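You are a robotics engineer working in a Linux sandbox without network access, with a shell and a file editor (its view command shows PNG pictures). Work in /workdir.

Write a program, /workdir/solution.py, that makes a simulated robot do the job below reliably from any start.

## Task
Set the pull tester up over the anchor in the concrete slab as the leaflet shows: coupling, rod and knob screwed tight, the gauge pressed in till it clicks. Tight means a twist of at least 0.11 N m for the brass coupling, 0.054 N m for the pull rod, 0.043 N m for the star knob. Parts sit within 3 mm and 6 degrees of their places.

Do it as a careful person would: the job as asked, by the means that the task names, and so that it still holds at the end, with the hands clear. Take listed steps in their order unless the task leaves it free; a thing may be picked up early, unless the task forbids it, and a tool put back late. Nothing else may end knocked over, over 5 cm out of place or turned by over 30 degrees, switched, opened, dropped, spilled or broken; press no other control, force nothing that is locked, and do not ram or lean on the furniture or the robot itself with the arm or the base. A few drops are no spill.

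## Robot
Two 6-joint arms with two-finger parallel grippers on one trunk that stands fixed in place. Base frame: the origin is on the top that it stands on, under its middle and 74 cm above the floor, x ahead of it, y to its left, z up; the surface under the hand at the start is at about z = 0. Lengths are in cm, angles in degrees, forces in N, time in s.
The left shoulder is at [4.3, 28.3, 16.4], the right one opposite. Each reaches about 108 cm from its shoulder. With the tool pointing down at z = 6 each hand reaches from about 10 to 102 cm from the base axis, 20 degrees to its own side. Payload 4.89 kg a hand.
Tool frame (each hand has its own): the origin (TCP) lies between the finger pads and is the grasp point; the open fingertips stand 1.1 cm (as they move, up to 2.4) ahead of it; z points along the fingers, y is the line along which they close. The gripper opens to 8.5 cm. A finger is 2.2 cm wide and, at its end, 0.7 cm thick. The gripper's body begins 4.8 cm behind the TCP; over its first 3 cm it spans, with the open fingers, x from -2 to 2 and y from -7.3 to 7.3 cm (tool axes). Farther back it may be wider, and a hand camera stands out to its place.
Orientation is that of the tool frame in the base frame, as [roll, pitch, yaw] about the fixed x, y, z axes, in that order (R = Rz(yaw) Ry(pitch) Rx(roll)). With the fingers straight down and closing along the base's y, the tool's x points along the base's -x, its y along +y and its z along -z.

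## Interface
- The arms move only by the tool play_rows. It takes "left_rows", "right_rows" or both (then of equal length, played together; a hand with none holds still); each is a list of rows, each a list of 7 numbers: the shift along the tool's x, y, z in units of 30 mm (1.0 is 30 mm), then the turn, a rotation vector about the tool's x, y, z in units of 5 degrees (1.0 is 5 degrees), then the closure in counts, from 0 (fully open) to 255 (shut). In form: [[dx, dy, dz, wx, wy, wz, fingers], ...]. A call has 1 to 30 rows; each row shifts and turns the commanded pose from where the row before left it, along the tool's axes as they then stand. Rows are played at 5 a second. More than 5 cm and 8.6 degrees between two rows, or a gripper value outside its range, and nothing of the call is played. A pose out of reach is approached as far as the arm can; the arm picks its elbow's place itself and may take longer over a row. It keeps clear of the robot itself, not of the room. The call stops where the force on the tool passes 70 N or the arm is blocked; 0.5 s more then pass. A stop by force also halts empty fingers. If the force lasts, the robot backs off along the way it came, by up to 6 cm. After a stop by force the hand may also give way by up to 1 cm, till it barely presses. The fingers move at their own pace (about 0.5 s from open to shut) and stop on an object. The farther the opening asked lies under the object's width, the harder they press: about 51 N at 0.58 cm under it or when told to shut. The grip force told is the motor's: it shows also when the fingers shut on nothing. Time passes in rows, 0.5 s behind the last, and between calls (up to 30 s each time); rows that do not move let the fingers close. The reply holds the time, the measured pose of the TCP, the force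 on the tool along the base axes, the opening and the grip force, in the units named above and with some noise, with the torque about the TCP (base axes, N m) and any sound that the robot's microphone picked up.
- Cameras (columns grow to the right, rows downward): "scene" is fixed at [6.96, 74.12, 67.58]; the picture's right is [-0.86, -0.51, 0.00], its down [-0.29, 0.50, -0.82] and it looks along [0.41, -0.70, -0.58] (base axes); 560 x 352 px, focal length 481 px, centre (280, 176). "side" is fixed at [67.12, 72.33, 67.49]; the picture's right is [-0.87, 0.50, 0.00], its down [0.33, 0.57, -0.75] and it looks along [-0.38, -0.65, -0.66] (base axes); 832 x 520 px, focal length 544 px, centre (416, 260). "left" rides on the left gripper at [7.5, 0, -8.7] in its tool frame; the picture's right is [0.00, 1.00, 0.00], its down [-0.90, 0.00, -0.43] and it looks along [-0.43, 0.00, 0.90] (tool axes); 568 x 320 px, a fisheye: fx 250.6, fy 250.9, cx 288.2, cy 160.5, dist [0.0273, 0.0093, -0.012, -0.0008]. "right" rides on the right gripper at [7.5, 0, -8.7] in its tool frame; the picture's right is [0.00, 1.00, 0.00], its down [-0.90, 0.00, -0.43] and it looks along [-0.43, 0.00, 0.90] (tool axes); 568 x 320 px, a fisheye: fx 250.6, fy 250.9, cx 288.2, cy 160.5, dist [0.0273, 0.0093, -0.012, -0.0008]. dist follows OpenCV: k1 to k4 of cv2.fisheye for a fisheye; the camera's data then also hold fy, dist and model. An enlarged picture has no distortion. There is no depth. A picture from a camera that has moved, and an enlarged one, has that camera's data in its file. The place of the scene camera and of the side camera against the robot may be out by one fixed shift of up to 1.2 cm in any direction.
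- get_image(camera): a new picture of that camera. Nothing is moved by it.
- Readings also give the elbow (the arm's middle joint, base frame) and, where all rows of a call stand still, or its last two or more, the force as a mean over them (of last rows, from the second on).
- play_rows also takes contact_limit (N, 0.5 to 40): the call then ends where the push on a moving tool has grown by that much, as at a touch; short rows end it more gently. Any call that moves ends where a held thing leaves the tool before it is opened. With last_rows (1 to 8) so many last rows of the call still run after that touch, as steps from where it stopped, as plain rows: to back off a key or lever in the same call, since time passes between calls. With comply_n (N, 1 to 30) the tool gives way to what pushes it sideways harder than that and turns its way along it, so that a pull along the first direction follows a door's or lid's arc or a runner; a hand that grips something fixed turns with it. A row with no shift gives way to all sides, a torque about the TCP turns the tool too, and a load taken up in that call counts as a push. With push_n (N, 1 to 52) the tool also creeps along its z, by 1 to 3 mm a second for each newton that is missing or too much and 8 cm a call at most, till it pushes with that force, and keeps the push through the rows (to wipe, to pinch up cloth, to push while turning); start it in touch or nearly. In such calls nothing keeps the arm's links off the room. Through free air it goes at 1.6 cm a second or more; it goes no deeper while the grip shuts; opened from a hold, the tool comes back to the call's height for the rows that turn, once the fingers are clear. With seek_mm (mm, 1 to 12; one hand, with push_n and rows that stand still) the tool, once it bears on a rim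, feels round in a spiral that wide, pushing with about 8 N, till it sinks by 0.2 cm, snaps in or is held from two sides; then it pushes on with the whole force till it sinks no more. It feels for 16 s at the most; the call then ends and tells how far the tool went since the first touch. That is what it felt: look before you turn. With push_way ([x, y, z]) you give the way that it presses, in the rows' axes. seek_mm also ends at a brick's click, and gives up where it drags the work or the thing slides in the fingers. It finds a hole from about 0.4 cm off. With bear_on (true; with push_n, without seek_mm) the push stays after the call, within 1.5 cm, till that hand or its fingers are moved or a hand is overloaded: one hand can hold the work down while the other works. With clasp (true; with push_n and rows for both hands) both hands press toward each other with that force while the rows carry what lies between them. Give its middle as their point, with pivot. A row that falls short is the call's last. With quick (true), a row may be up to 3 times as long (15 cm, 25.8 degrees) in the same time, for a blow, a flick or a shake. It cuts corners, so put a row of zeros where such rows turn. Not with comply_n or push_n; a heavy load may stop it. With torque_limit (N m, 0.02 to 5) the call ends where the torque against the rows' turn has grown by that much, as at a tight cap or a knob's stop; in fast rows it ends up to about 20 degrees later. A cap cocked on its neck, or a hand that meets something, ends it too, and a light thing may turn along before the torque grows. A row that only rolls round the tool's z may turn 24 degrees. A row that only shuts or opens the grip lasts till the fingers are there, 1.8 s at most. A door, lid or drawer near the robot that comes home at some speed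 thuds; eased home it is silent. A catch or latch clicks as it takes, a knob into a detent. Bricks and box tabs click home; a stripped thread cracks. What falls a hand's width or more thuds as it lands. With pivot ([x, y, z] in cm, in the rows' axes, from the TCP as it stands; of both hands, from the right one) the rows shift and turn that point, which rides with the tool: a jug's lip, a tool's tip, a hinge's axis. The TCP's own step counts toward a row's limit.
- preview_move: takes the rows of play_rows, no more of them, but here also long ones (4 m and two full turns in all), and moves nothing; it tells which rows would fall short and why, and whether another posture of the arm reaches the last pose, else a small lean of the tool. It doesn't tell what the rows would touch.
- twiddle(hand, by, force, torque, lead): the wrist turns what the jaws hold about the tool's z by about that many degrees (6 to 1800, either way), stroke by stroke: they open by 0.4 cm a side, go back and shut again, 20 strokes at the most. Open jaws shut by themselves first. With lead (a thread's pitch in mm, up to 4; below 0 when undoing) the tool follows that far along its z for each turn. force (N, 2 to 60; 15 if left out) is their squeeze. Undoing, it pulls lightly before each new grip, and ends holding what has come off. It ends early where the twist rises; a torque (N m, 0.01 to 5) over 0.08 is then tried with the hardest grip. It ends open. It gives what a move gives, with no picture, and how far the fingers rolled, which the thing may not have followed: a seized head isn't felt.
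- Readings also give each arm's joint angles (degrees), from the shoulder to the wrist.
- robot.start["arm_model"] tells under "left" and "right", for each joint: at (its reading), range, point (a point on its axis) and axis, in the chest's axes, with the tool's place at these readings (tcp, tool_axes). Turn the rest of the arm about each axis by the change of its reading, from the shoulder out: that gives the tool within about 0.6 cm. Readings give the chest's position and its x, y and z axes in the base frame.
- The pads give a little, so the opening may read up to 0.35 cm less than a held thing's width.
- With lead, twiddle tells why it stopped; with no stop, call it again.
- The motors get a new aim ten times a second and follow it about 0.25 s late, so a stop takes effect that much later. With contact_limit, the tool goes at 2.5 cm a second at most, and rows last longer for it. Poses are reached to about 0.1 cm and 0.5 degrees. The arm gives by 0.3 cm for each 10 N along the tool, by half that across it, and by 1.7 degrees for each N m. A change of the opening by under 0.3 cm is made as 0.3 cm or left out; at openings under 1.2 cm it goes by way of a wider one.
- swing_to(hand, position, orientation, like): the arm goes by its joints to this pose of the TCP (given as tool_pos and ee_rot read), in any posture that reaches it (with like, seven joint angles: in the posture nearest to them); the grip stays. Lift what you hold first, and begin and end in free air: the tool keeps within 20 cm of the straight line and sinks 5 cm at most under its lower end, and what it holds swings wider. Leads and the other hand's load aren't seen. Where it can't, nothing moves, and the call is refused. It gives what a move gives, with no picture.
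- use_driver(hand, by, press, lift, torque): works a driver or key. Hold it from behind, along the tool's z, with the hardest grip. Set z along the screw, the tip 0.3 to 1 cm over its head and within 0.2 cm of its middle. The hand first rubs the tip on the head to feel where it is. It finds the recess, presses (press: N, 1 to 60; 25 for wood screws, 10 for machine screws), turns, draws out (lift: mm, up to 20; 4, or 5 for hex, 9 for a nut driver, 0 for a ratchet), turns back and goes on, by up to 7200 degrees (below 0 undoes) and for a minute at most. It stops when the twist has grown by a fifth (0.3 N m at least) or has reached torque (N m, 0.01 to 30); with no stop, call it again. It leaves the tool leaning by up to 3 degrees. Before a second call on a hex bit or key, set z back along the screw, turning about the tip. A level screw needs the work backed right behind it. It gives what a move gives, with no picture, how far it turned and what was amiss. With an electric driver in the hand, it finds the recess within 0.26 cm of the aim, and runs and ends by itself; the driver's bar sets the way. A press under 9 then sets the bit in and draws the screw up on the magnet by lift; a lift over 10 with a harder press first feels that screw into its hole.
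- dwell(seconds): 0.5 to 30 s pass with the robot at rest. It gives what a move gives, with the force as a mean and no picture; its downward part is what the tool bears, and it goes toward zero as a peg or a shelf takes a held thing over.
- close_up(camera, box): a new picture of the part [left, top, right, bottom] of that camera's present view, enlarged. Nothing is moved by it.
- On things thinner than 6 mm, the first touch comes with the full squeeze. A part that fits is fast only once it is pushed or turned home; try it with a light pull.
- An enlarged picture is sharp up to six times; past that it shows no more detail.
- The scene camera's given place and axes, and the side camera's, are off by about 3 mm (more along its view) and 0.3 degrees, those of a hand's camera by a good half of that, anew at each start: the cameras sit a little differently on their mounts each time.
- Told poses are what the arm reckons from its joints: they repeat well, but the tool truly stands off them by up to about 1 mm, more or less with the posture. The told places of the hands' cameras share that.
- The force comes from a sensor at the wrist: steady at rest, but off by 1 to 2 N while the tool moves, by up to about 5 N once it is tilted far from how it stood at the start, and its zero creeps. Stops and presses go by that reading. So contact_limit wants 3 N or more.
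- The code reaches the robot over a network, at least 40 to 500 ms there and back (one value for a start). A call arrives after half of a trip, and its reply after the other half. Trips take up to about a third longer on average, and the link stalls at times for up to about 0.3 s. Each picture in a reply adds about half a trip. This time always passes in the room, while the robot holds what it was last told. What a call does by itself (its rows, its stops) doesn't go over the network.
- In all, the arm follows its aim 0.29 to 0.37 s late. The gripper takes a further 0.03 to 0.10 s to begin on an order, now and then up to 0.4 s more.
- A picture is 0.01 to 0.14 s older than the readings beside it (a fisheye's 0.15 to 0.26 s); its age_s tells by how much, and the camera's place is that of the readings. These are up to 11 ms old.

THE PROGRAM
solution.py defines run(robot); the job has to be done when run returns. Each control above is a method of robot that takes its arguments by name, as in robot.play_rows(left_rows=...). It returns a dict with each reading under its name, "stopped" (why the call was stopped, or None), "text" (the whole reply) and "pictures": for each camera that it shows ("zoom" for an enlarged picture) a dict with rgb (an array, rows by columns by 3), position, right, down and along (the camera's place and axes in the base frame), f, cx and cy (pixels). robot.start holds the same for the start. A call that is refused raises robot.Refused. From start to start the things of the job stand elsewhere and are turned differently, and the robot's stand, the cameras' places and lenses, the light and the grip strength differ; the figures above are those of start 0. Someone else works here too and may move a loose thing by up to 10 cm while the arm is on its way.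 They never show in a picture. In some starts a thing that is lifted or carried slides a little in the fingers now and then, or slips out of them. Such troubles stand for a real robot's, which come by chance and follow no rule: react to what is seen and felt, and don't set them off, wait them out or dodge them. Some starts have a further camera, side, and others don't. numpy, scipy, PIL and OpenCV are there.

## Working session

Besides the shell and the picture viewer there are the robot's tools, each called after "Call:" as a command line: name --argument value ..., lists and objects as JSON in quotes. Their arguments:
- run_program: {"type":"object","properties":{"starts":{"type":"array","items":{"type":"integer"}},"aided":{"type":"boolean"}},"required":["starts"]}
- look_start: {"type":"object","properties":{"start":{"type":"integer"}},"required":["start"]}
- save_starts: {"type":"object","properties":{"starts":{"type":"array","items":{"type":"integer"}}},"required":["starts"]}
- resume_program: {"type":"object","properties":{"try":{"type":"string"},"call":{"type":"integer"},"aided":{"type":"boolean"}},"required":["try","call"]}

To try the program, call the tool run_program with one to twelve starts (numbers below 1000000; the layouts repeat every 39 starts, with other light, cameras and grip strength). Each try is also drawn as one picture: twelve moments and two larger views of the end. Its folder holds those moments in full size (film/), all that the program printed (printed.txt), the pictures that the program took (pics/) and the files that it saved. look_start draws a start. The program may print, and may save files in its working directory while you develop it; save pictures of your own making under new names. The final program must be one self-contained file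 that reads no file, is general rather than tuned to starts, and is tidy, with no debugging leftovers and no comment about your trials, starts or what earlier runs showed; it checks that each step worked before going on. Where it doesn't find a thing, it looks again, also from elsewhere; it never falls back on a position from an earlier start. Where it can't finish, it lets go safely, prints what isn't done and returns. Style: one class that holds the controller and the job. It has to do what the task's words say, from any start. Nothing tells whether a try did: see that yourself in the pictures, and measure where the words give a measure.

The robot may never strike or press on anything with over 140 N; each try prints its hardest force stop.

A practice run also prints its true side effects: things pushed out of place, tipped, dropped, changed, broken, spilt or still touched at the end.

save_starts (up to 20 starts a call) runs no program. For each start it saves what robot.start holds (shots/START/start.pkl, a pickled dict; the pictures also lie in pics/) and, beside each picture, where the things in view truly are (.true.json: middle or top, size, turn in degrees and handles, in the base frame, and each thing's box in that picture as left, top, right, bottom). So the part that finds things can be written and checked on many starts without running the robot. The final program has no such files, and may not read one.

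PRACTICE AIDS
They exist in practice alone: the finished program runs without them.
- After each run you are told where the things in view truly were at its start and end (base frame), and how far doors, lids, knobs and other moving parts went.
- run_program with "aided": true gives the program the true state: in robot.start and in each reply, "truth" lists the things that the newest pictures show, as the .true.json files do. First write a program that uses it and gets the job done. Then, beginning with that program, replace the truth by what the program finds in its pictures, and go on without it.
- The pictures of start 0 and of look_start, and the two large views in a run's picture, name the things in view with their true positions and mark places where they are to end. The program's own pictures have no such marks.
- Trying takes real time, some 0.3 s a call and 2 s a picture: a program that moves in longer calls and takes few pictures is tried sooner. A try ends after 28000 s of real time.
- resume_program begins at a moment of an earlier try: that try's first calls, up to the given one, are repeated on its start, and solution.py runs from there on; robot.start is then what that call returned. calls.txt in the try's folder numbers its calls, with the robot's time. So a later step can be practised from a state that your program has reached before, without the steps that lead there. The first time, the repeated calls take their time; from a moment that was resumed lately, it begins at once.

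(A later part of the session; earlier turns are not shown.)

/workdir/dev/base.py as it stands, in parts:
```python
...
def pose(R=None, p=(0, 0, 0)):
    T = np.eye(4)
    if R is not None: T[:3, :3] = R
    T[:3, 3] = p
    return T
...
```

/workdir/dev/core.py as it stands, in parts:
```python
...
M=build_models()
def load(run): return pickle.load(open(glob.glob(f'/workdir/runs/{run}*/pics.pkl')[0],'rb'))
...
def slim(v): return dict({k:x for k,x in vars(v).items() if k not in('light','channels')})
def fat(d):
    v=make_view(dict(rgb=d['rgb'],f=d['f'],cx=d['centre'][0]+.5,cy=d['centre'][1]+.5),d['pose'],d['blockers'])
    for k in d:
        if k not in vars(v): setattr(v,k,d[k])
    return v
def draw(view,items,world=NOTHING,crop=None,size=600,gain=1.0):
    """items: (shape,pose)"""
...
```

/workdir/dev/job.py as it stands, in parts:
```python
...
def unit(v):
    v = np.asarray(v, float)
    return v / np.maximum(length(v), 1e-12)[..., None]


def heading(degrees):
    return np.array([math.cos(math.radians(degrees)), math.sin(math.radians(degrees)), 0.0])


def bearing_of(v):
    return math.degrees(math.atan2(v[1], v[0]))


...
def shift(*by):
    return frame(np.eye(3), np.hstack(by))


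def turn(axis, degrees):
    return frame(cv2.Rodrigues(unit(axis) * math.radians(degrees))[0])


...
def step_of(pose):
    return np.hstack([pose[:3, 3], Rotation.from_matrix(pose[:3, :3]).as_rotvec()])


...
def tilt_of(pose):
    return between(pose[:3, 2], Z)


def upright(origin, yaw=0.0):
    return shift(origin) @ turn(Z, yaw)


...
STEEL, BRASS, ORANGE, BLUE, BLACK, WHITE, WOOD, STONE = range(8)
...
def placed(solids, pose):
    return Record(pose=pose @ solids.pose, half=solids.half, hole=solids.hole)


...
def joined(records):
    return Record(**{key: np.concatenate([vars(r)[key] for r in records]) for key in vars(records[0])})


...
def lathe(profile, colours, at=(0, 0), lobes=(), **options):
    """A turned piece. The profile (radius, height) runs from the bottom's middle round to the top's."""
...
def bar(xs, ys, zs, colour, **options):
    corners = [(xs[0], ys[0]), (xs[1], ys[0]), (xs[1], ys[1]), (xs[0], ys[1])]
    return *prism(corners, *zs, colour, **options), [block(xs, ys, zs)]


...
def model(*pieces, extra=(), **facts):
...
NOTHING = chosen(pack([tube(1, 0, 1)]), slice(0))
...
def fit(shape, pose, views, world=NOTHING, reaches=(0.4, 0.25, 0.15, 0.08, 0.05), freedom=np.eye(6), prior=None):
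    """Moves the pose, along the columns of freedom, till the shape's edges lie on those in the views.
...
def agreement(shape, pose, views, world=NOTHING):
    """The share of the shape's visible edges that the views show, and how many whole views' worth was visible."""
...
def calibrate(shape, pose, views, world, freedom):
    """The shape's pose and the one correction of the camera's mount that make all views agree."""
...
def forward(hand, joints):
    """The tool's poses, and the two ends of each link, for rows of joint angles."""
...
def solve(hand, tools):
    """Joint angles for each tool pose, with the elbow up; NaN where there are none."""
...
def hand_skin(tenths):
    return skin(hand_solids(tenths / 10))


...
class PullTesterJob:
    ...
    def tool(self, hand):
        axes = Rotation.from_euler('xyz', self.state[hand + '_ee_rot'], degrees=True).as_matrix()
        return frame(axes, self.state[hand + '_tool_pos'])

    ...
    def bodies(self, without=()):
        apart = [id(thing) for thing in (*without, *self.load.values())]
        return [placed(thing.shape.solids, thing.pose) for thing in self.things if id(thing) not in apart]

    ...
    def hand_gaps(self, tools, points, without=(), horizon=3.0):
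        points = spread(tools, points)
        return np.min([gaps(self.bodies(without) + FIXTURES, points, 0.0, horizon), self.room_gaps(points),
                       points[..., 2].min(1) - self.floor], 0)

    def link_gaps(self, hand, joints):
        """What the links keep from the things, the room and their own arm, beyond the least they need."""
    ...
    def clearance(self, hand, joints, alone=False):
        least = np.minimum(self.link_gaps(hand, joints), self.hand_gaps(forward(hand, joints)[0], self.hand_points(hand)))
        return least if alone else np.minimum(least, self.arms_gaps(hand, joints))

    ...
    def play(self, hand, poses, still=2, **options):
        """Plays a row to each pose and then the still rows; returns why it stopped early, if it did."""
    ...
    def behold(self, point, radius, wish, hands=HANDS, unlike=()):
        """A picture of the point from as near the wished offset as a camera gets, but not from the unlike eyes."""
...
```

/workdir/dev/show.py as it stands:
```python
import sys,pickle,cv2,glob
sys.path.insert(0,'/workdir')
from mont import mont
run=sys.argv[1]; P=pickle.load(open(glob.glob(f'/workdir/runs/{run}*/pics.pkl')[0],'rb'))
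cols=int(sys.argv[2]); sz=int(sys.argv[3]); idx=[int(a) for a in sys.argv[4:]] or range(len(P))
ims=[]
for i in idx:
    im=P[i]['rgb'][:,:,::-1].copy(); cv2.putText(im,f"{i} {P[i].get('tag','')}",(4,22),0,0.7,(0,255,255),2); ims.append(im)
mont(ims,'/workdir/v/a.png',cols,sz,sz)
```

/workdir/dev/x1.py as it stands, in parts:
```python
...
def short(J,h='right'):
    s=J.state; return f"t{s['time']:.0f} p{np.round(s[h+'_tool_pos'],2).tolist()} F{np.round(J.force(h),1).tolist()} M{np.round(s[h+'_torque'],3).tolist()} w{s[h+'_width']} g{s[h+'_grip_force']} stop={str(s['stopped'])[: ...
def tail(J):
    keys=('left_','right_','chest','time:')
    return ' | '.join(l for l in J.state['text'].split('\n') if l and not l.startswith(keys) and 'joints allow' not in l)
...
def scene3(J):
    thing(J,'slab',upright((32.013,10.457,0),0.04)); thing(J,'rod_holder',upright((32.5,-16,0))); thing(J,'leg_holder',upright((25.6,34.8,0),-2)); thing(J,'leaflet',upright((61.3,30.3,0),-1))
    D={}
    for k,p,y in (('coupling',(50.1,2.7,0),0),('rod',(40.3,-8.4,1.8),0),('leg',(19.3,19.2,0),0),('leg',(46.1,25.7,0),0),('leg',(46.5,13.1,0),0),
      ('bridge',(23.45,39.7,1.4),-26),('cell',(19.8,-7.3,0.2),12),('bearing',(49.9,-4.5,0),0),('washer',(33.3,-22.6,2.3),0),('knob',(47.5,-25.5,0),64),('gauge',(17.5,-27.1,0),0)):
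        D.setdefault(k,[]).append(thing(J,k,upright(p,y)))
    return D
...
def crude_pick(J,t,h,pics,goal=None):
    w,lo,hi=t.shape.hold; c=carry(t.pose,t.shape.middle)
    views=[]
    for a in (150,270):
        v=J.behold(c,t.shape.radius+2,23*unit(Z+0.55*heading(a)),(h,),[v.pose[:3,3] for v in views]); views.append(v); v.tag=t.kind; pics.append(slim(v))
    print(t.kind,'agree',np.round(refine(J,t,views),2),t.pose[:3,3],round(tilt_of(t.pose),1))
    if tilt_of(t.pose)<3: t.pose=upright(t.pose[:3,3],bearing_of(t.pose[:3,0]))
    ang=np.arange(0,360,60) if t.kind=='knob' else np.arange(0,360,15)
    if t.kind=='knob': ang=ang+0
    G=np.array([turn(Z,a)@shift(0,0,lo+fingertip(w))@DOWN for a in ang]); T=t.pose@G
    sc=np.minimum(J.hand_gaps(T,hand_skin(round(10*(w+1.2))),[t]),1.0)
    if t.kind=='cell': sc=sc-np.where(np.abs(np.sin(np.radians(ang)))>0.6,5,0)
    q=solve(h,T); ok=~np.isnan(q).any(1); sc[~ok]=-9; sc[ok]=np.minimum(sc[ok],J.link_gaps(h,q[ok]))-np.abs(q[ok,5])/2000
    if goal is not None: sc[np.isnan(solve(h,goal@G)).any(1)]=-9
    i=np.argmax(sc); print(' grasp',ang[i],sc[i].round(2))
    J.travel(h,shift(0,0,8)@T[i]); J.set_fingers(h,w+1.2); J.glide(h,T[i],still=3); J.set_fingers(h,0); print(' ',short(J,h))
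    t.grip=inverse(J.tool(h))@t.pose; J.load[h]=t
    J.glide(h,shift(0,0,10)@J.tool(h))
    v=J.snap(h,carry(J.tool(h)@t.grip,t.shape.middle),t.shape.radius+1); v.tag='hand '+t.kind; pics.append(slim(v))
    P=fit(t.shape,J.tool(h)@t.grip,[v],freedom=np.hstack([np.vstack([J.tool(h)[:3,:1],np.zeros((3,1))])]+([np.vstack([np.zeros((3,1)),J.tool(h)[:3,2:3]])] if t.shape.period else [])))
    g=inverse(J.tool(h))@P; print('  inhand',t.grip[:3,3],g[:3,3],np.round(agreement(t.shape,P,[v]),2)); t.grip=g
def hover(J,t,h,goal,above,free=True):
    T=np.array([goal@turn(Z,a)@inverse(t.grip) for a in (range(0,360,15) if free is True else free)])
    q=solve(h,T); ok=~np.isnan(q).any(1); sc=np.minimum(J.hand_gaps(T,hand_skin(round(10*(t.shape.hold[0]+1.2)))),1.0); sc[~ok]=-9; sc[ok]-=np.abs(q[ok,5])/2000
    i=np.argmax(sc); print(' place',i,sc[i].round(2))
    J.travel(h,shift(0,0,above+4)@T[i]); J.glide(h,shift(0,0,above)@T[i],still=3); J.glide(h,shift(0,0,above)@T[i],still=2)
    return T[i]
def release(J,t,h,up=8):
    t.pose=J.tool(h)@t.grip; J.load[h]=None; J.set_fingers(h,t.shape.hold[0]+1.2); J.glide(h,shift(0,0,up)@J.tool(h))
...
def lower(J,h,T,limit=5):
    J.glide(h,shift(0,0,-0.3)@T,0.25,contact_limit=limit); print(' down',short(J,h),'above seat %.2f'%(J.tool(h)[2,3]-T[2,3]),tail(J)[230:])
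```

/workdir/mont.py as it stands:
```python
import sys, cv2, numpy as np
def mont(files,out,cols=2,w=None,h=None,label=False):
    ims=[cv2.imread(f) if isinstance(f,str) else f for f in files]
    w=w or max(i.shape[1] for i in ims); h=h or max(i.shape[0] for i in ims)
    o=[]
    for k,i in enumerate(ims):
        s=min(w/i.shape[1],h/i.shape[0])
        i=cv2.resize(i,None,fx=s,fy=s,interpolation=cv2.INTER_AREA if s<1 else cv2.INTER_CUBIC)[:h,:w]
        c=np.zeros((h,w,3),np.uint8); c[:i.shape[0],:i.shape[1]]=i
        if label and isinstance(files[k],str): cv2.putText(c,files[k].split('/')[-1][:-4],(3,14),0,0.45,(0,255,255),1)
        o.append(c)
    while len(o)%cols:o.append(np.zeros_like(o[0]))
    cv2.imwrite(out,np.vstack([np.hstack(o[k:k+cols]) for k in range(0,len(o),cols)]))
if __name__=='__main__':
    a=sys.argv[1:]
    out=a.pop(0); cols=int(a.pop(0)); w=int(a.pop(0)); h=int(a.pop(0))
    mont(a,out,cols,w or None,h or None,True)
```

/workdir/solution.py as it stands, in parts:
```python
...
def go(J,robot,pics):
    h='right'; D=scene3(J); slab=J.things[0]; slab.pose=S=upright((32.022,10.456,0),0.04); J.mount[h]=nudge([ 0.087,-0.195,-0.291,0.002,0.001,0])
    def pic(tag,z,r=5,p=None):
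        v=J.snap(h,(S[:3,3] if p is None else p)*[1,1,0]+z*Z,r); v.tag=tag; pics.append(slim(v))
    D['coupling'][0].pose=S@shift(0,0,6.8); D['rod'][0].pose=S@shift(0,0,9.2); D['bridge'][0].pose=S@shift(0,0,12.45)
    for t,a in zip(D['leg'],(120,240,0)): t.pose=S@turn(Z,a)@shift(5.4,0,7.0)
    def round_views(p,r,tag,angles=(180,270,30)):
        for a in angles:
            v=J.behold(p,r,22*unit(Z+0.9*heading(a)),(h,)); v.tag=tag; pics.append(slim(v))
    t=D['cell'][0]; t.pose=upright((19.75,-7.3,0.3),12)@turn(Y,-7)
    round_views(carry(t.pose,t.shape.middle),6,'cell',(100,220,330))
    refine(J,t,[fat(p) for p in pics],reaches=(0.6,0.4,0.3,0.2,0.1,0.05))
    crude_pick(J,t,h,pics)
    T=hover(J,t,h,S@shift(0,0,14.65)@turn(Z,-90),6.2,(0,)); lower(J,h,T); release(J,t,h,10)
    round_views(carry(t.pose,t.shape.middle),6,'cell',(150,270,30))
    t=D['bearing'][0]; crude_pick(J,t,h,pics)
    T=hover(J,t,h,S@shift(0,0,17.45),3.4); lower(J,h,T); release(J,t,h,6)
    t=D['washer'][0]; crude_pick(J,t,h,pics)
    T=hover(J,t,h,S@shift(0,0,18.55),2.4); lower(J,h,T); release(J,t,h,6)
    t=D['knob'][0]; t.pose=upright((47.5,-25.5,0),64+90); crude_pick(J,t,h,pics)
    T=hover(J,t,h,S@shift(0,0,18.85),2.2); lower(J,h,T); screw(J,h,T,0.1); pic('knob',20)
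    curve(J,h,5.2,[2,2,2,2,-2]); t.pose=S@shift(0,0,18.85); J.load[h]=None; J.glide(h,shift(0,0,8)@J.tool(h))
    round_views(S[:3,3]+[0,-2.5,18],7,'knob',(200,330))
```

```bash
cd /workdir; python3 - <<'E'
p='/workdir/dev/x1.py'; s=open(p).read()
s=s.replace("    if goal is not None:","    q=solve(h,shift(0,0,8)@T); ok=~np.isnan(q).any(1); sc[~ok]=-9; cl=J.clearance(h,q[ok],True); sc[ok]=np.minimum(sc[ok],cl-0.3)\n    if goal is not None:")
s=s.replace("    i=np.argmax(sc); print(' place'","    q=solve(h,shift(0,0,above+4)@T); ok=~np.isnan(q).any(1); sc[~ok]=-9; sc[ok]=np.minimum(sc[ok],J.clearance(h,q[ok],True))\n    i=np.argmax(sc); print(' place'")
open(p,'w').write(s)
E
cd dev; cat > t1.py <<'E'
from x1 import *
s0=pickle.load(open('/workdir/shots/3/start.pkl','rb')); J=PullTesterJob(Record(start=s0)); D=scene3(J)
T=np.array([upright((19.876,-7.329,0.174),12)@turn(Y,-7)@turn(Z,a)@shift(0,0,2.8)@DOWN for a in (345,0,15,165,180,195)])
for dz in (0,8):
    q=solve('right',shift(0,0,dz)@T); print(q.round(0)); q=q[~np.isnan(q).any(1)]; print(J.link_gaps('right',q),J.hand_gaps(forward('right',q)[0],hand_skin(56)))
E
python3 t1.py
```

```text
[[  50.    2.  145.  152.   94.   53.]
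 [  50.    2.  145.  152.   94.   38.]
 [  50.    2.  145.  152.   94.   23.]
 [  50.    2.  145.  152.   94. -127.]
 [  50.    2.  145.  152.   94. -142.]
 [  50.    2.  145.  152.   94. -157.]]
[3.5 3.5 3.5 3.5 3.5 3.5] [ 0.205  0.256 -0.032  0.205  0.256 -0.032]
[[  50.  -11.  139.  134.   94.   53.]
 [  50.  -11.  139.  134.   94.   38.]
 [  50.  -11.  139.  134.   94.   23.]
 [  50.  -11.  139.  134.   94. -127.]
 [  50.  -11.  139.  134.   94. -142.]
 [  50.  -11.  139.  134.   94. -157.]]
[-2.072 -2.072 -2.072 -2.072 -2.072 -2.072] [3. 3. 3. 3. 3. 3.]
```

```bash
cd /workdir; python3 - <<'E'
p='/workdir/solution.py'; s=open(p).read()
s=s.replace("    t=D['cell'][0];","""    h='left'; views=[J.behold(slab.pose[:3,3]+7*Z,9,26*unit(Z+0.6*heading(a)),(h,)) for a in (180,270,0,90)]
    P,m=calibrate(slab.shape,slab.pose,views,joined(J.bodies([slab])),FLAT); J.mount[h]=m; print('slab',P[:3,3],bearing_of(P[:3,0]),step_of(m))
    t=D['cell'][0];""")
s=s.replace("    t=D['bearing'][0];","    h='right'; t=D['bearing'][0];")
open(p,'w').write(s)
E
```

```text
(no output)
```

Call:
resume_program --try "009_start3" --call 144

```text
start 3: the program ran to its end; ended at 877 s after 105 calls; force stops 0; side effects: none; picture: runs/011_start3/film.png
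truly, at the start (base frame, cm): tester leg middle [19.3, 19.2, 3.2], turned 59.0 degrees; tester leg middle [46.1, 25.7, 3.2], turned -128.0 degrees; tester leg middle [46.5, 13.1, 3.2], turned -9.0 degrees; tester bridge middle [25.0, 38.9, 2.5], turned -116.0 degrees; load cell middle [22.2, -6.8, 2.0], turned 12.0 degrees; thrust bearing middle [49.9, -4.5, 0.6], turned 153.0 degrees; hardened washer middle [33.3, -22.6, 2.5], turned -90.0 degrees; brass coupling middle [50.1, 2.7, 1.7], turned -91.0 degrees; pull rod middle [40.3, -8.4, 7.1], turned -90.0 degrees; star knob middle [47.5, -25.5, 1.6], turned 64.0 degrees; force gauge middle [17.5, -27.1, 2.0], turned 31.0 degrees; pull tester leaflet middle [61.3, 30.3, 13.3], turned -91.0 degrees; gauge holder middle [32.5, -16.0, 1.4], turned -90.0 degrees; leg and bridge holder middle [25.6, 34.8, 1.5], turned -92.0 degrees
truly, at the end (base frame, cm): tester leg middle [29.3, 15.2, 10.2], turned 132.0 degrees; tester leg middle [29.3, 5.8, 10.2], turned -155.0 degrees; tester leg middle [37.4, 10.5, 10.2], turned -5.0 degrees; tester bridge middle [33.4, 10.5, 13.5], turned -90.0 degrees; load cell middle [32.1, 8.0, 16.0], turned -89.0 degrees; thrust bearing middle [32.0, 10.5, 18.0], turned 171.0 degrees; hardened washer middle [32.0, 10.5, 18.7], turned -45.0 degrees; brass coupling middle [32.0, 10.5, 8.5], turned 107.0 degrees; star knob middle [32.0, 10.5, 20.4], turned -58.0 degrees; force gauge middle [17.5, -27.1, 2.0], turned 31.0 degrees; gauge holder middle [32.5, -16.0, 1.4], turned -90.0 degrees; pull tester leaflet middle [61.3, 30.3, 13.3], turned -91.0 degrees; leg and bridge holder middle [25.6, 34.8, 1.5], turned -92.0 degrees
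slab [32.232 10.417  0.   ] -0.09718013137512921 [ 0.183  0.134 -0.096 -0.001  0.001  0.   ]
cell agree [0.5  1.99] [19.935 -7.625  0.384] 7.7
 grasp 345 0.97
  t562 p[19.6, -7.49, 3.06] F[-0.2, 0.5, 1.0] M[0.02, 0.04, -0.01] w4.83 g45.5 stop=None
  inhand [ 0.023 -0.08   2.699] [-0.138 -0.071  2.699] [0.42 0.8 ]
 place 0 0.96
 down t578 p[32.06, 10.56, 17.43] F[-0.5, -0.4, -1.4] M[0.05, -0.01, 0.01] w4.83 g45.0 stop=stopped in row 27 (left hand): the force on the tool changed above seat 0.08 
bearing agree [0.8 2. ] [49.934 -4.499 -0.071] 0.6
 grasp 30 0.25
  t613 p[49.93, -4.53, 2.43] F[0.5, -0.3, 0.4] M[0.03, 0.1, 0.01] w3.2 g46.4 stop=None
  inhand [-0.027  0.039  2.501] [-0.009  0.039  2.501] [0.75 0.99]
 place 1 0.2
 down t627 p[32.02, 10.44, 19.8] F[0.1, -1.0, 4.0] M[0.07, 0.1, 0.02] w3.2 g46.3 stop=stopped in row 17 (right hand): the force on the tool change above seat -0.15 
washer agree [0.91 1.8 ] [ 33.308 -22.578   2.245] 1.7
 grasp 0 0.69
  t649 p[33.28, -22.51, 4.44] F[0.6, -0.2, 0.4] M[0.06, 0.06, 0.03] w3.01 g46.0 stop=None
  inhand [-0.02  -0.068  2.195] [-0.06  -0.068  2.195] [0.7  0.96]
 place 3 0.46
 down t664 p[31.95, 10.48, 20.82] F[0.6, -0.3, 1.1] M[0.06, 0.07, 0.02] w3.01 g45.8 stop=stopped in row 12 (right hand): the force on the tool change above seat 0.08 
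knob agree [0.18 2.  ] [ 47.57  -25.459  -0.062] 1.4
 grasp 180 0.99
  t683 p[47.56, -25.48, 3.26] F[0.6, -0.5, 0.4] M[0.09, 0.11, 0.02] w5.57 g45.6 stop=None
  inhand [-0.006  0.04   3.322] [0.038 0.041 3.322] [0.18 1.  ]
 place 16 1.0
 down t697 p[32.07, 10.52, 23.1] F[-0.1, 0.0, 1.0] M[0.04, 0.12, 0.01] w5.57 g45.3 stop=stopped in row 7 (right hand): the force on the tool changed above seat 0.93 
 tw t764 p[31.95, 10.48, 22.68] F[0.8, 0.0, -0.0] M[0.08, 0.08, 0.0] w6.96 g0.0 stop=None above seat 0.51 fingers rolled: 1060.0 | strokes: 7
 tw t827 p[32.03, 10.48, 22.31] F[0.6, 0.0, -0.0] M[0.03, 0.1, 0.01] w6.96 g0.1 stop=None above seat 0.14 fingers rolled: 900.0 | strokes: 6
 tw t850 p[32.02, 10.5, 22.37] F[0.5, -0.1, 0.2] M[0.05, 0.11, 0.01] w6.96 g0.1 stop=the twist at the wrist rose to the torque asked for above seat 0.20 fingers rolled: 36.0 | strokes: 2 | stop
curve [(0, 0.02), (2, 1.8, 0.09), (4, 2.7, 0.75), (6, 4.1, 0.96), (8, 6.4, 0.86), (6, 6.0, -0.03)]
```

```bash
cd /workdir/dev; python3 show.py 011 6 310; tail -2 ../runs/011_start3/calls.txt
```

```text
248 876.2 s play_rows
249 876.5 s close_up
```

View /workdir/v/a.png

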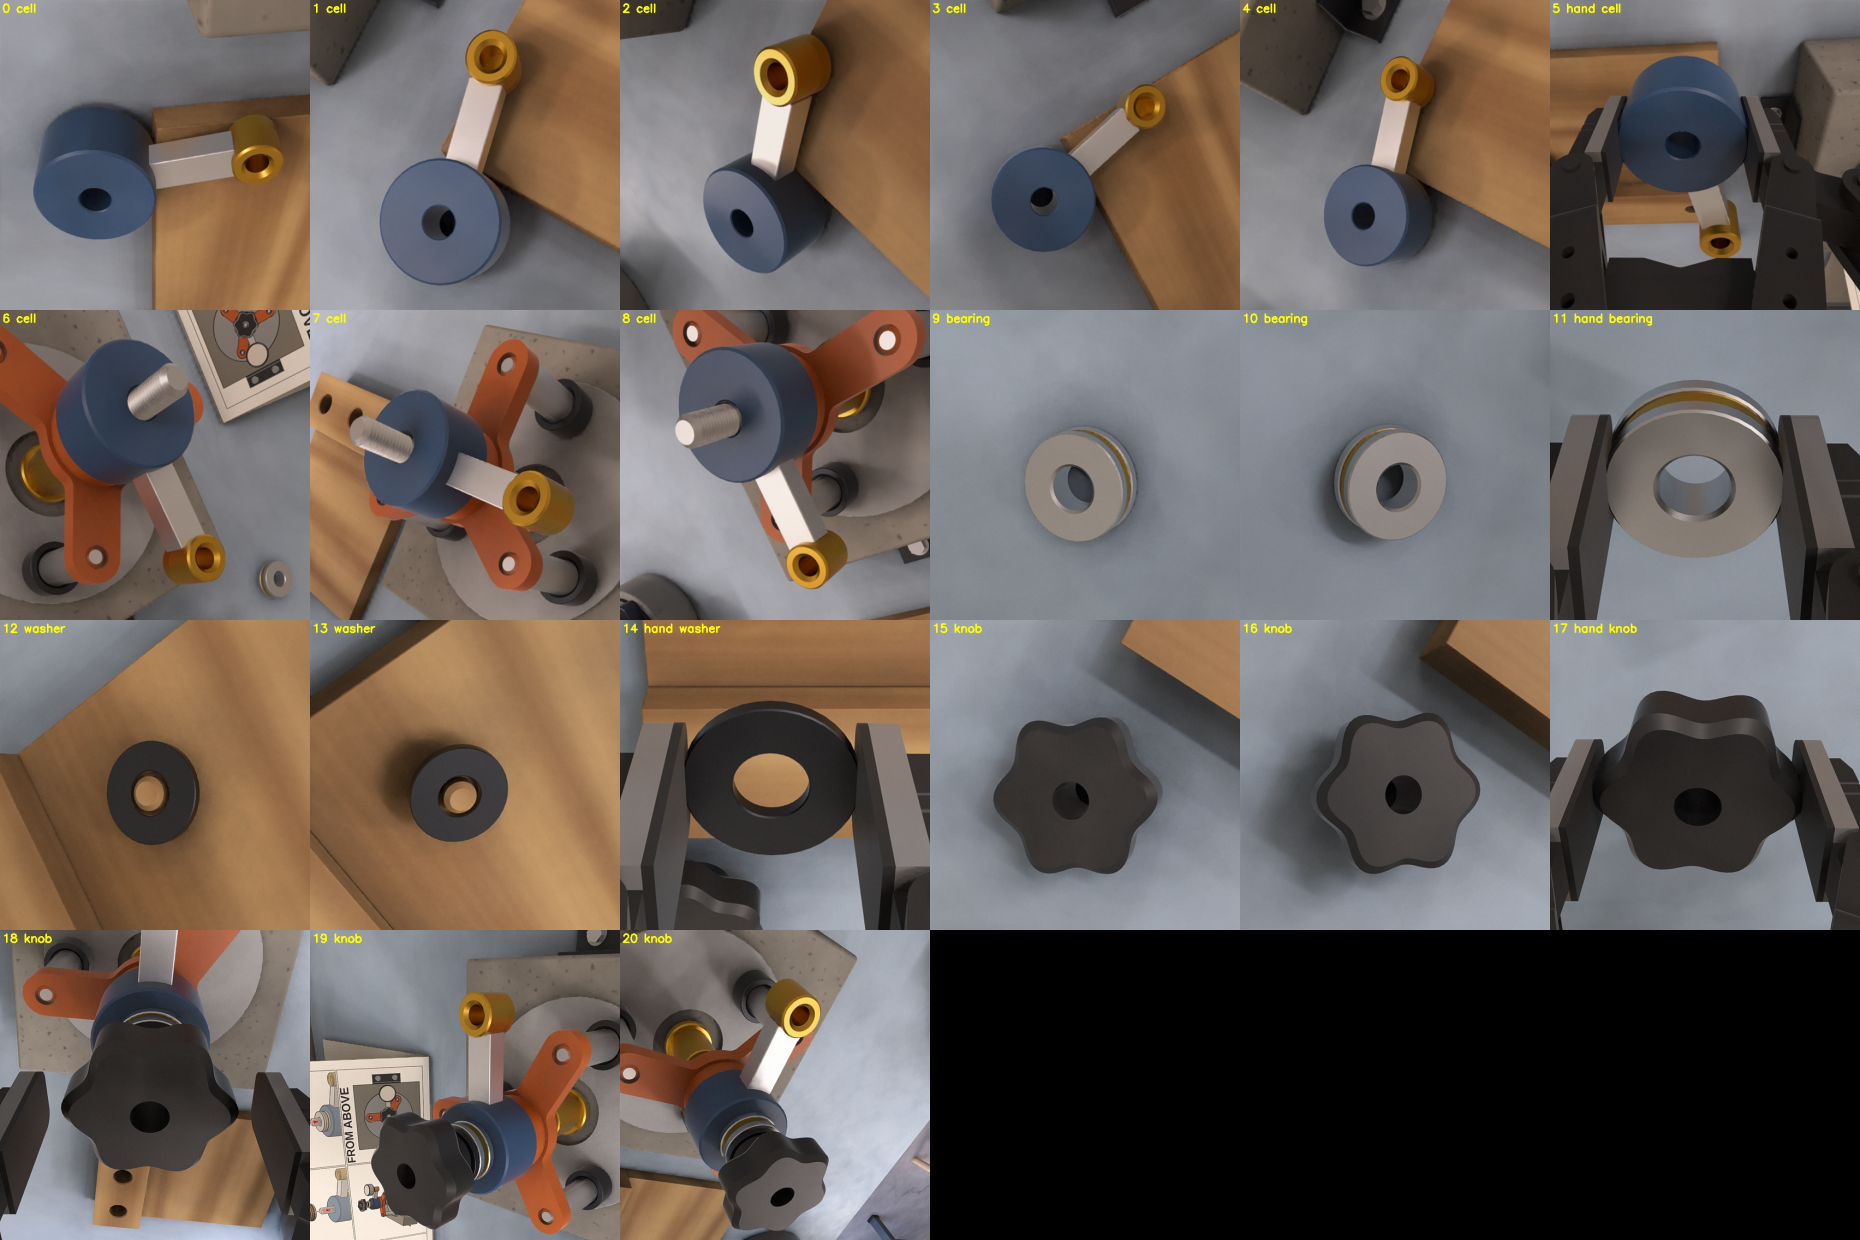

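```bash
cd /workdir/dev; cat > t1.py <<'E'
from core import *
P=[fat(p) for p in load('011')]
S=upright((32.022,10.456,0),0.04)
def cell(p):
    return model(lathe([(p['h'], 0), (2.5-p['c'], 0), (2.5, p['c']), (2.5, 2.8-p['c']), (2.5-p['c'], 2.8), (p['h'], 2.8)], BLUE),
            bar((2.3, p['x'] - 0.7), (-p['w'], p['w']), (p['a0'], p['a1']), STEEL),
            lathe([(p['b'], p['z0']), (p['r'], p['z0']), (p['r'], p['z1']-0.06), (p['r']-0.06, p['z1']), (p['b2'], p['z1']), (p['b'], p['z1']-p['bd'])], BRASS, (p['x'], 0)),middle_x=2.55)
p=dict(h=.66,c=.1,x=6.6,w=.6,a0=.9,a1=1.9,b=.46,z0=.4,r=1.0,z1=2.4,b2=.68,bd=.2)
stack=joined([placed(M['knob'].solids,S@shift(0,0,18.85)),placed(M['rod'].solids,S@shift(0,0,9.2))])
rod=placed(M['rod'].solids,S@shift(0,0,9.2))
sets=[[P[i] for i in (6,7,8)],[P[i] for i in (19,20)],[P[i] for i in (0,1,2,3,4)]]; worlds=[rod,stack,NOTHING]
C=[S@shift(0,0,14.65)@turn(Z,-89)]*2+[upright((19.9,-7.5,0.3),12)@turn(Y,-7)]
for rnd,st in enumerate((0.15,0.1,0.05,0.03,0.02)):
    m=cell(p); C=[fit(m,c,v,w) for c,v,w in zip(C,sets,worlds)]
    def sc(p):
        m=cell(p); return sum(agreement(m,c,v,w)[0] for c,v,w in zip(C,sets,worlds))
    for k in p:
        best=max((sc(dict(p,**{k:p[k]+d*st})),p[k]+d*st) for d in (-2,-1,0,1,2) if p[k]+d*st>0.02); p[k]=round(best[1],3)
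    print(p,round(best[0],3))
m=cell(p)
for c in C: print(c[:3,3],bearing_of(c[:3,0]),tilt_of(c))
mont([draw(v,[(m,c)],w,size=500) for c,s,w in zip(C,sets,worlds) for v in s[:2]],'/workdir/v/a.png',3)
E
python3 t1.py
```

```text
{'h': 0.66, 'c': 0.1, 'x': 6.6, 'w': 0.75, 'a0': 0.9, 'a1': 1.9, 'b': 0.46, 'z0': 0.55, 'r': 1.0, 'z1': 2.4, 'b2': 0.98, 'bd': 0.2} 1.623
{'h': 0.66, 'c': 0.1, 'x': 6.6, 'w': 0.75, 'a0': 0.9, 'a1': 1.9, 'b': 0.46, 'z0': 0.55, 'r': 1.0, 'z1': 2.4, 'b2': 0.88, 'bd': 0.2} 1.687
{'h': 0.66, 'c': 0.1, 'x': 6.6, 'w': 0.75, 'a0': 0.95, 'a1': 1.9, 'b': 0.46, 'z0': 0.5, 'r': 1.0, 'z1': 2.4, 'b2': 0.93, 'bd': 0.15} 1.72
{'h': 0.66, 'c': 0.1, 'x': 6.6, 'w': 0.75, 'a0': 0.95, 'a1': 1.93, 'b': 0.46, 'z0': 0.5, 'r': 1.0, 'z1': 2.4, 'b2': 0.93, 'bd': 0.15} 1.739
{'h': 0.7, 'c': 0.12, 'x': 6.58, 'w': 0.75, 'a0': 0.95, 'a1': 1.93, 'b': 0.46, 'z0': 0.5, 'r': 1.0, 'z1': 2.4, 'b2': 0.89, 'bd': 0.19} 1.75
[32.239 10.235 14.712] -90.37961290413965 1.3634829031480364
[32.059 10.564 14.565] -89.36963511671148 0.2857332423166722
[19.958 -7.577  0.374] 11.519154120245508 8.166985202736134
```

View /workdir/v/a.png

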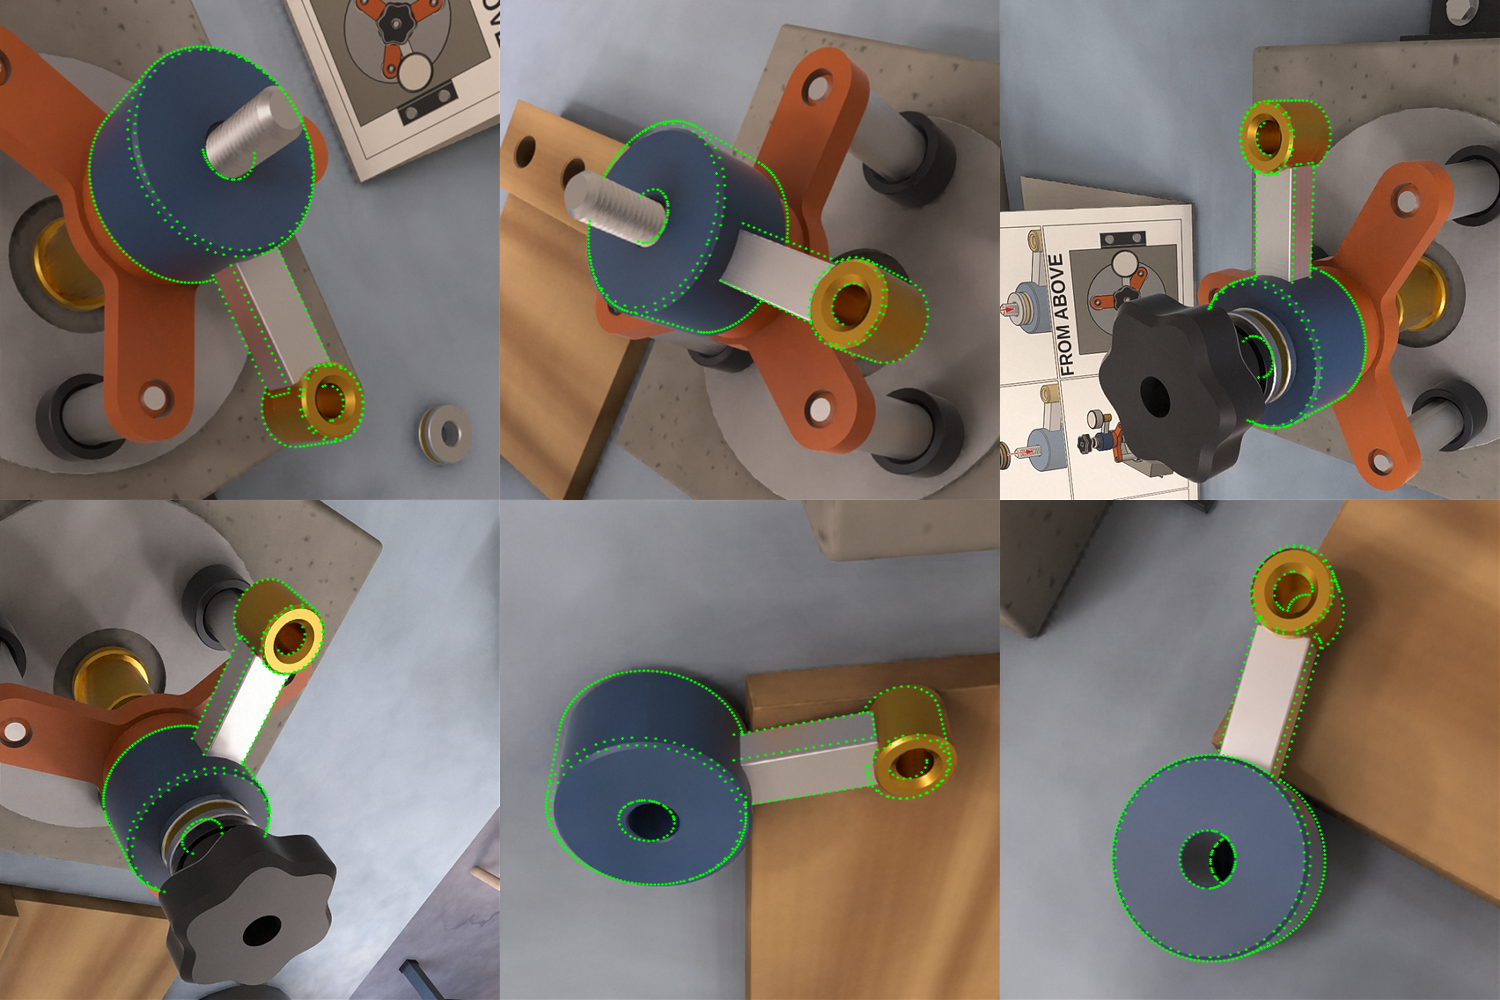

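```bash
cd /workdir/dev; sed -i 's/^sets=.*/Q=[fat(p) for p in load("010")]; sets=[Q[:3],[P[i] for i in (19,20)],Q[3:5]]; worlds=[NOTHING,stack,NOTHING]/; s/^C=.*/A=upright((19.876,-7.329,0.174),12)@turn(Y,-7); C=[A,S@shift(0,0,14.65)@turn(Z,-89),A]/; s/^p=dict.*/p=dict(h=.66,c=.1,x=6.6,w=.65,a0=.8,a1=2.1,b=.46,z0=.5,r=1.0,z1=2.5,b2=.68,bd=.2)/; s/(0.15,0.1,0.05,0.03,0.02)/(0.08,0.05,0.04,0.03,0.02,0.01)/' t1.py; python3 t1.py
cd ..; python3 - <<'E'
p='/workdir/solution.py'; s=open(p).read()
i=s.index("    h='left'; views")
s=s[:i]+'''    for k,z in (('cell',14.65),('bearing',17.45),('washer',18.55),('knob',18.85)): D[k][0].pose=S@shift(0,0,z)@turn(Z,-89.4)
    h='left'; views=[J.behold(slab.pose[:3,3]+7*Z,9,26*unit(Z+0.6*heading(a)),(h,)) for a in (180,270,0,90)]
    for v in views: v.tag='cal'; pics.append(slim(v))
    P,m=calibrate(slab.shape,slab.pose,views,joined(J.bodies([slab])),FLAT[:,:0]); J.mount[h]=m; print('slab',P[:3,3],bearing_of(P[:3,0]),step_of(m))
    t=D['gauge'][0]; crude_pick(J,t,h,pics)
    G=D['cell'][0].pose@shift(6.6,0,2.5-1.2)
    T=hover(J,t,h,G,2.2); pic('gauge',17,5,G[:3,3]); lower(J,h,T); pic('gauge',17,5,G[:3,3])
    for f in (8,14,20,28,36,45):
        J.play(h,[],5,push_n=f); print(f,short(J,h),'above seat %.2f'%(J.tool(h)[2,3]-T[2,3]),tail(J))
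        if 'click' in J.state['text']: break
    J.play(h,[],5,push_n=3); print(short(J,h),'above seat %.2f'%(J.tool(h)[2,3]-T[2,3]),tail(J))
    print(J.state.keys())
    release(J,t,h,6); h='right'
    round_views(G[:3,3]+[0,0,2],5,'end',(200,300))
'''
open(p,'w').write(s)
E
```

```text
{'h': 0.66, 'c': 0.1, 'x': 6.6, 'w': 0.65, 'a0': 0.8, 'a1': 2.1, 'b': 0.46, 'z0': 0.58, 'r': 1.0, 'z1': 2.5, 'b2': 0.68, 'bd': 0.2} 2.266
{'h': 0.66, 'c': 0.1, 'x': 6.6, 'w': 0.65, 'a0': 0.85, 'a1': 2.1, 'b': 0.46, 'z0': 0.58, 'r': 1.0, 'z1': 2.5, 'b2': 0.63, 'bd': 0.3} 2.303
{'h': 0.66, 'c': 0.1, 'x': 6.6, 'w': 0.65, 'a0': 0.85, 'a1': 2.1, 'b': 0.5, 'z0': 0.58, 'r': 1.0, 'z1': 2.5, 'b2': 0.63, 'bd': 0.3} 2.298
{'h': 0.66, 'c': 0.1, 'x': 6.6, 'w': 0.65, 'a0': 0.85, 'a1': 2.1, 'b': 0.56, 'z0': 0.58, 'r': 1.0, 'z1': 2.5, 'b2': 0.63, 'bd': 0.3} 2.298
{'h': 0.68, 'c': 0.1, 'x': 6.6, 'w': 0.67, 'a0': 0.85, 'a1': 2.08, 'b': 0.58, 'z0': 0.58, 'r': 1.0, 'z1': 2.5, 'b2': 0.65, 'bd': 0.34} 2.349
{'h': 0.68, 'c': 0.1, 'x': 6.6, 'w': 0.67, 'a0': 0.85, 'a1': 2.07, 'b': 0.57, 'z0': 0.58, 'r': 1.0, 'z1': 2.49, 'b2': 0.64, 'bd': 0.36} 2.375
[19.859 -7.329  0.263] 11.465151755735908 6.733649407815729
[32.048 10.586 14.566] -89.32827622409653 0.9356997959236997
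[19.861 -7.332  0.171] 11.395612125805785 6.46193676711418
```

Call:
resume_program --try "011_start3" --call 248

```text
start 3: the program ran to its end; ended at 966 s after 41 calls; force stops 0; side effects: none; picture: runs/012_start3/film.png
truly, at the start (base frame, cm): tester leg middle [19.3, 19.2, 3.2], turned 59.0 degrees; tester leg middle [46.1, 25.7, 3.2], turned -128.0 degrees; tester leg middle [46.5, 13.1, 3.2], turned -9.0 degrees; tester bridge middle [25.0, 38.9, 2.5], turned -116.0 degrees; load cell middle [22.2, -6.8, 2.0], turned 12.0 degrees; thrust bearing middle [49.9, -4.5, 0.6], turned 153.0 degrees; hardened washer middle [33.3, -22.6, 2.5], turned -90.0 degrees; brass coupling middle [50.1, 2.7, 1.7], turned -91.0 degrees; pull rod middle [40.3, -8.4, 7.1], turned -90.0 degrees; star knob middle [47.5, -25.5, 1.6], turned 64.0 degrees; force gauge middle [17.5, -27.1, 2.0], turned 31.0 degrees; pull tester leaflet middle [61.3, 30.3, 13.3], turned -91.0 degrees; gauge holder middle [32.5, -16.0, 1.4], turned -90.0 degrees; leg and bridge holder middle [25.6, 34.8, 1.5], turned -92.0 degrees
truly, at the end (base frame, cm): tester leg middle [29.3, 15.2, 10.2], turned 132.0 degrees; tester leg middle [29.3, 5.8, 10.2], turned -155.0 degrees; tester leg middle [37.4, 10.5, 10.2], turned -5.0 degrees; tester bridge middle [33.4, 10.5, 13.5], turned -90.0 degrees; load cell middle [32.0, 8.0, 16.0], turned -88.0 degrees; thrust bearing middle [31.9, 10.5, 18.0], turned 172.0 degrees; hardened washer middle [31.9, 10.6, 18.7], turned -45.0 degrees; brass coupling middle [32.0, 10.5, 8.5], turned 107.0 degrees; pull rod middle [32.0, 10.5, 14.5], turned 98.0 degrees; star knob middle [32.0, 10.5, 20.4], turned -58.0 degrees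; force gauge middle [32.2, 4.0, 17.8], turned 39.0 degrees; gauge holder middle [32.5, -16.0, 1.4], turned -90.0 degrees; pull tester leaflet middle [61.3, 30.3, 13.3], turned -91.0 degrees
slab [32.022 10.456  0.   ] 0.04 [ 0.068  0.056 -0.079 -0.     0.    -0.   ]
gauge agree [0.49 2.  ] [ 17.513 -27.265   0.033] 3.2
 grasp 285 1.0
  t923 p[17.64, -27.09, 4.11] F[-1.1, -0.2, 2.4] M[0.14, -0.14, 0.02] w4.93 g45.6 stop=None
  inhand [-0.005  0.021  4.083] [-0.109  0.021  4.083] [0.42 1.  ]
 place 7 0.99
 down t935 p[32.12, 3.93, 20.72] F[-0.9, -2.8, -1.4] M[0.11, -0.11, 0.0] w4.93 g44.9 stop=stopped in row 9 (left hand): the force on the tool changed  above seat 0.69 
8 t938 p[32.1, 3.92, 19.99] F[-0.5, -2.9, 1.2] M[0.01, 0.01, 0.01] w4.93 g45.3 stop=None above seat -0.04 
14 t940 p[32.12, 3.92, 19.85] F[-0.7, -3.2, 10.4] M[0.08, 0.04, 0.01] w4.93 g45.2 stop=None above seat -0.18 
20 t942 p[32.17, 3.9, 19.8] F[-1.4, -1.9, 17.3] M[0.11, -0.04, 0.01] w4.93 g44.6 stop=None above seat -0.23 
28 t944 p[32.24, 3.85, 19.67] F[-1.7, -0.8, 24.2] M[0.18, -0.15, 0.05] w4.88 g44.0 stop=None above seat -0.36 heard: snap
36 t946 p[32.27, 3.84, 19.45] F[-2.7, -2.0, 32.0] M[0.18, -0.15, -0.04] w4.88 g42.8 stop=None above seat -0.58 
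45 t948 p[32.28, 3.87, 18.47] F[-0.5, -1.1, 33.1] M[0.11, -0.2, -0.1] w4.8 g41.5 stop=None above seat -1.56 
t950 p[32.23, 3.9, 18.48] F[2.6, -1.4, 8.2] M[-0.16, -0.27, -0.07] w4.8 g40.7 stop=None above seat -1.55 
dict_keys(['stopped', 'text', 'time', 'left_tool_pos', 'left_ee_rot', 'left_force', 'left_mean force', 'left_torque', 'left_width', 'left_grip_force', 'left_joint angles', 'left_elbow', 'right_tool_pos', 'right_ee_rot', 'right_force', 'right_mean force', 'right_torque', 'right_width', 'right_grip_force', 'right_joint angles', 'right_elbow', "left joints allow a turn about the tool's z of", 'chest position', 'chest axes', 'pictures'])
```

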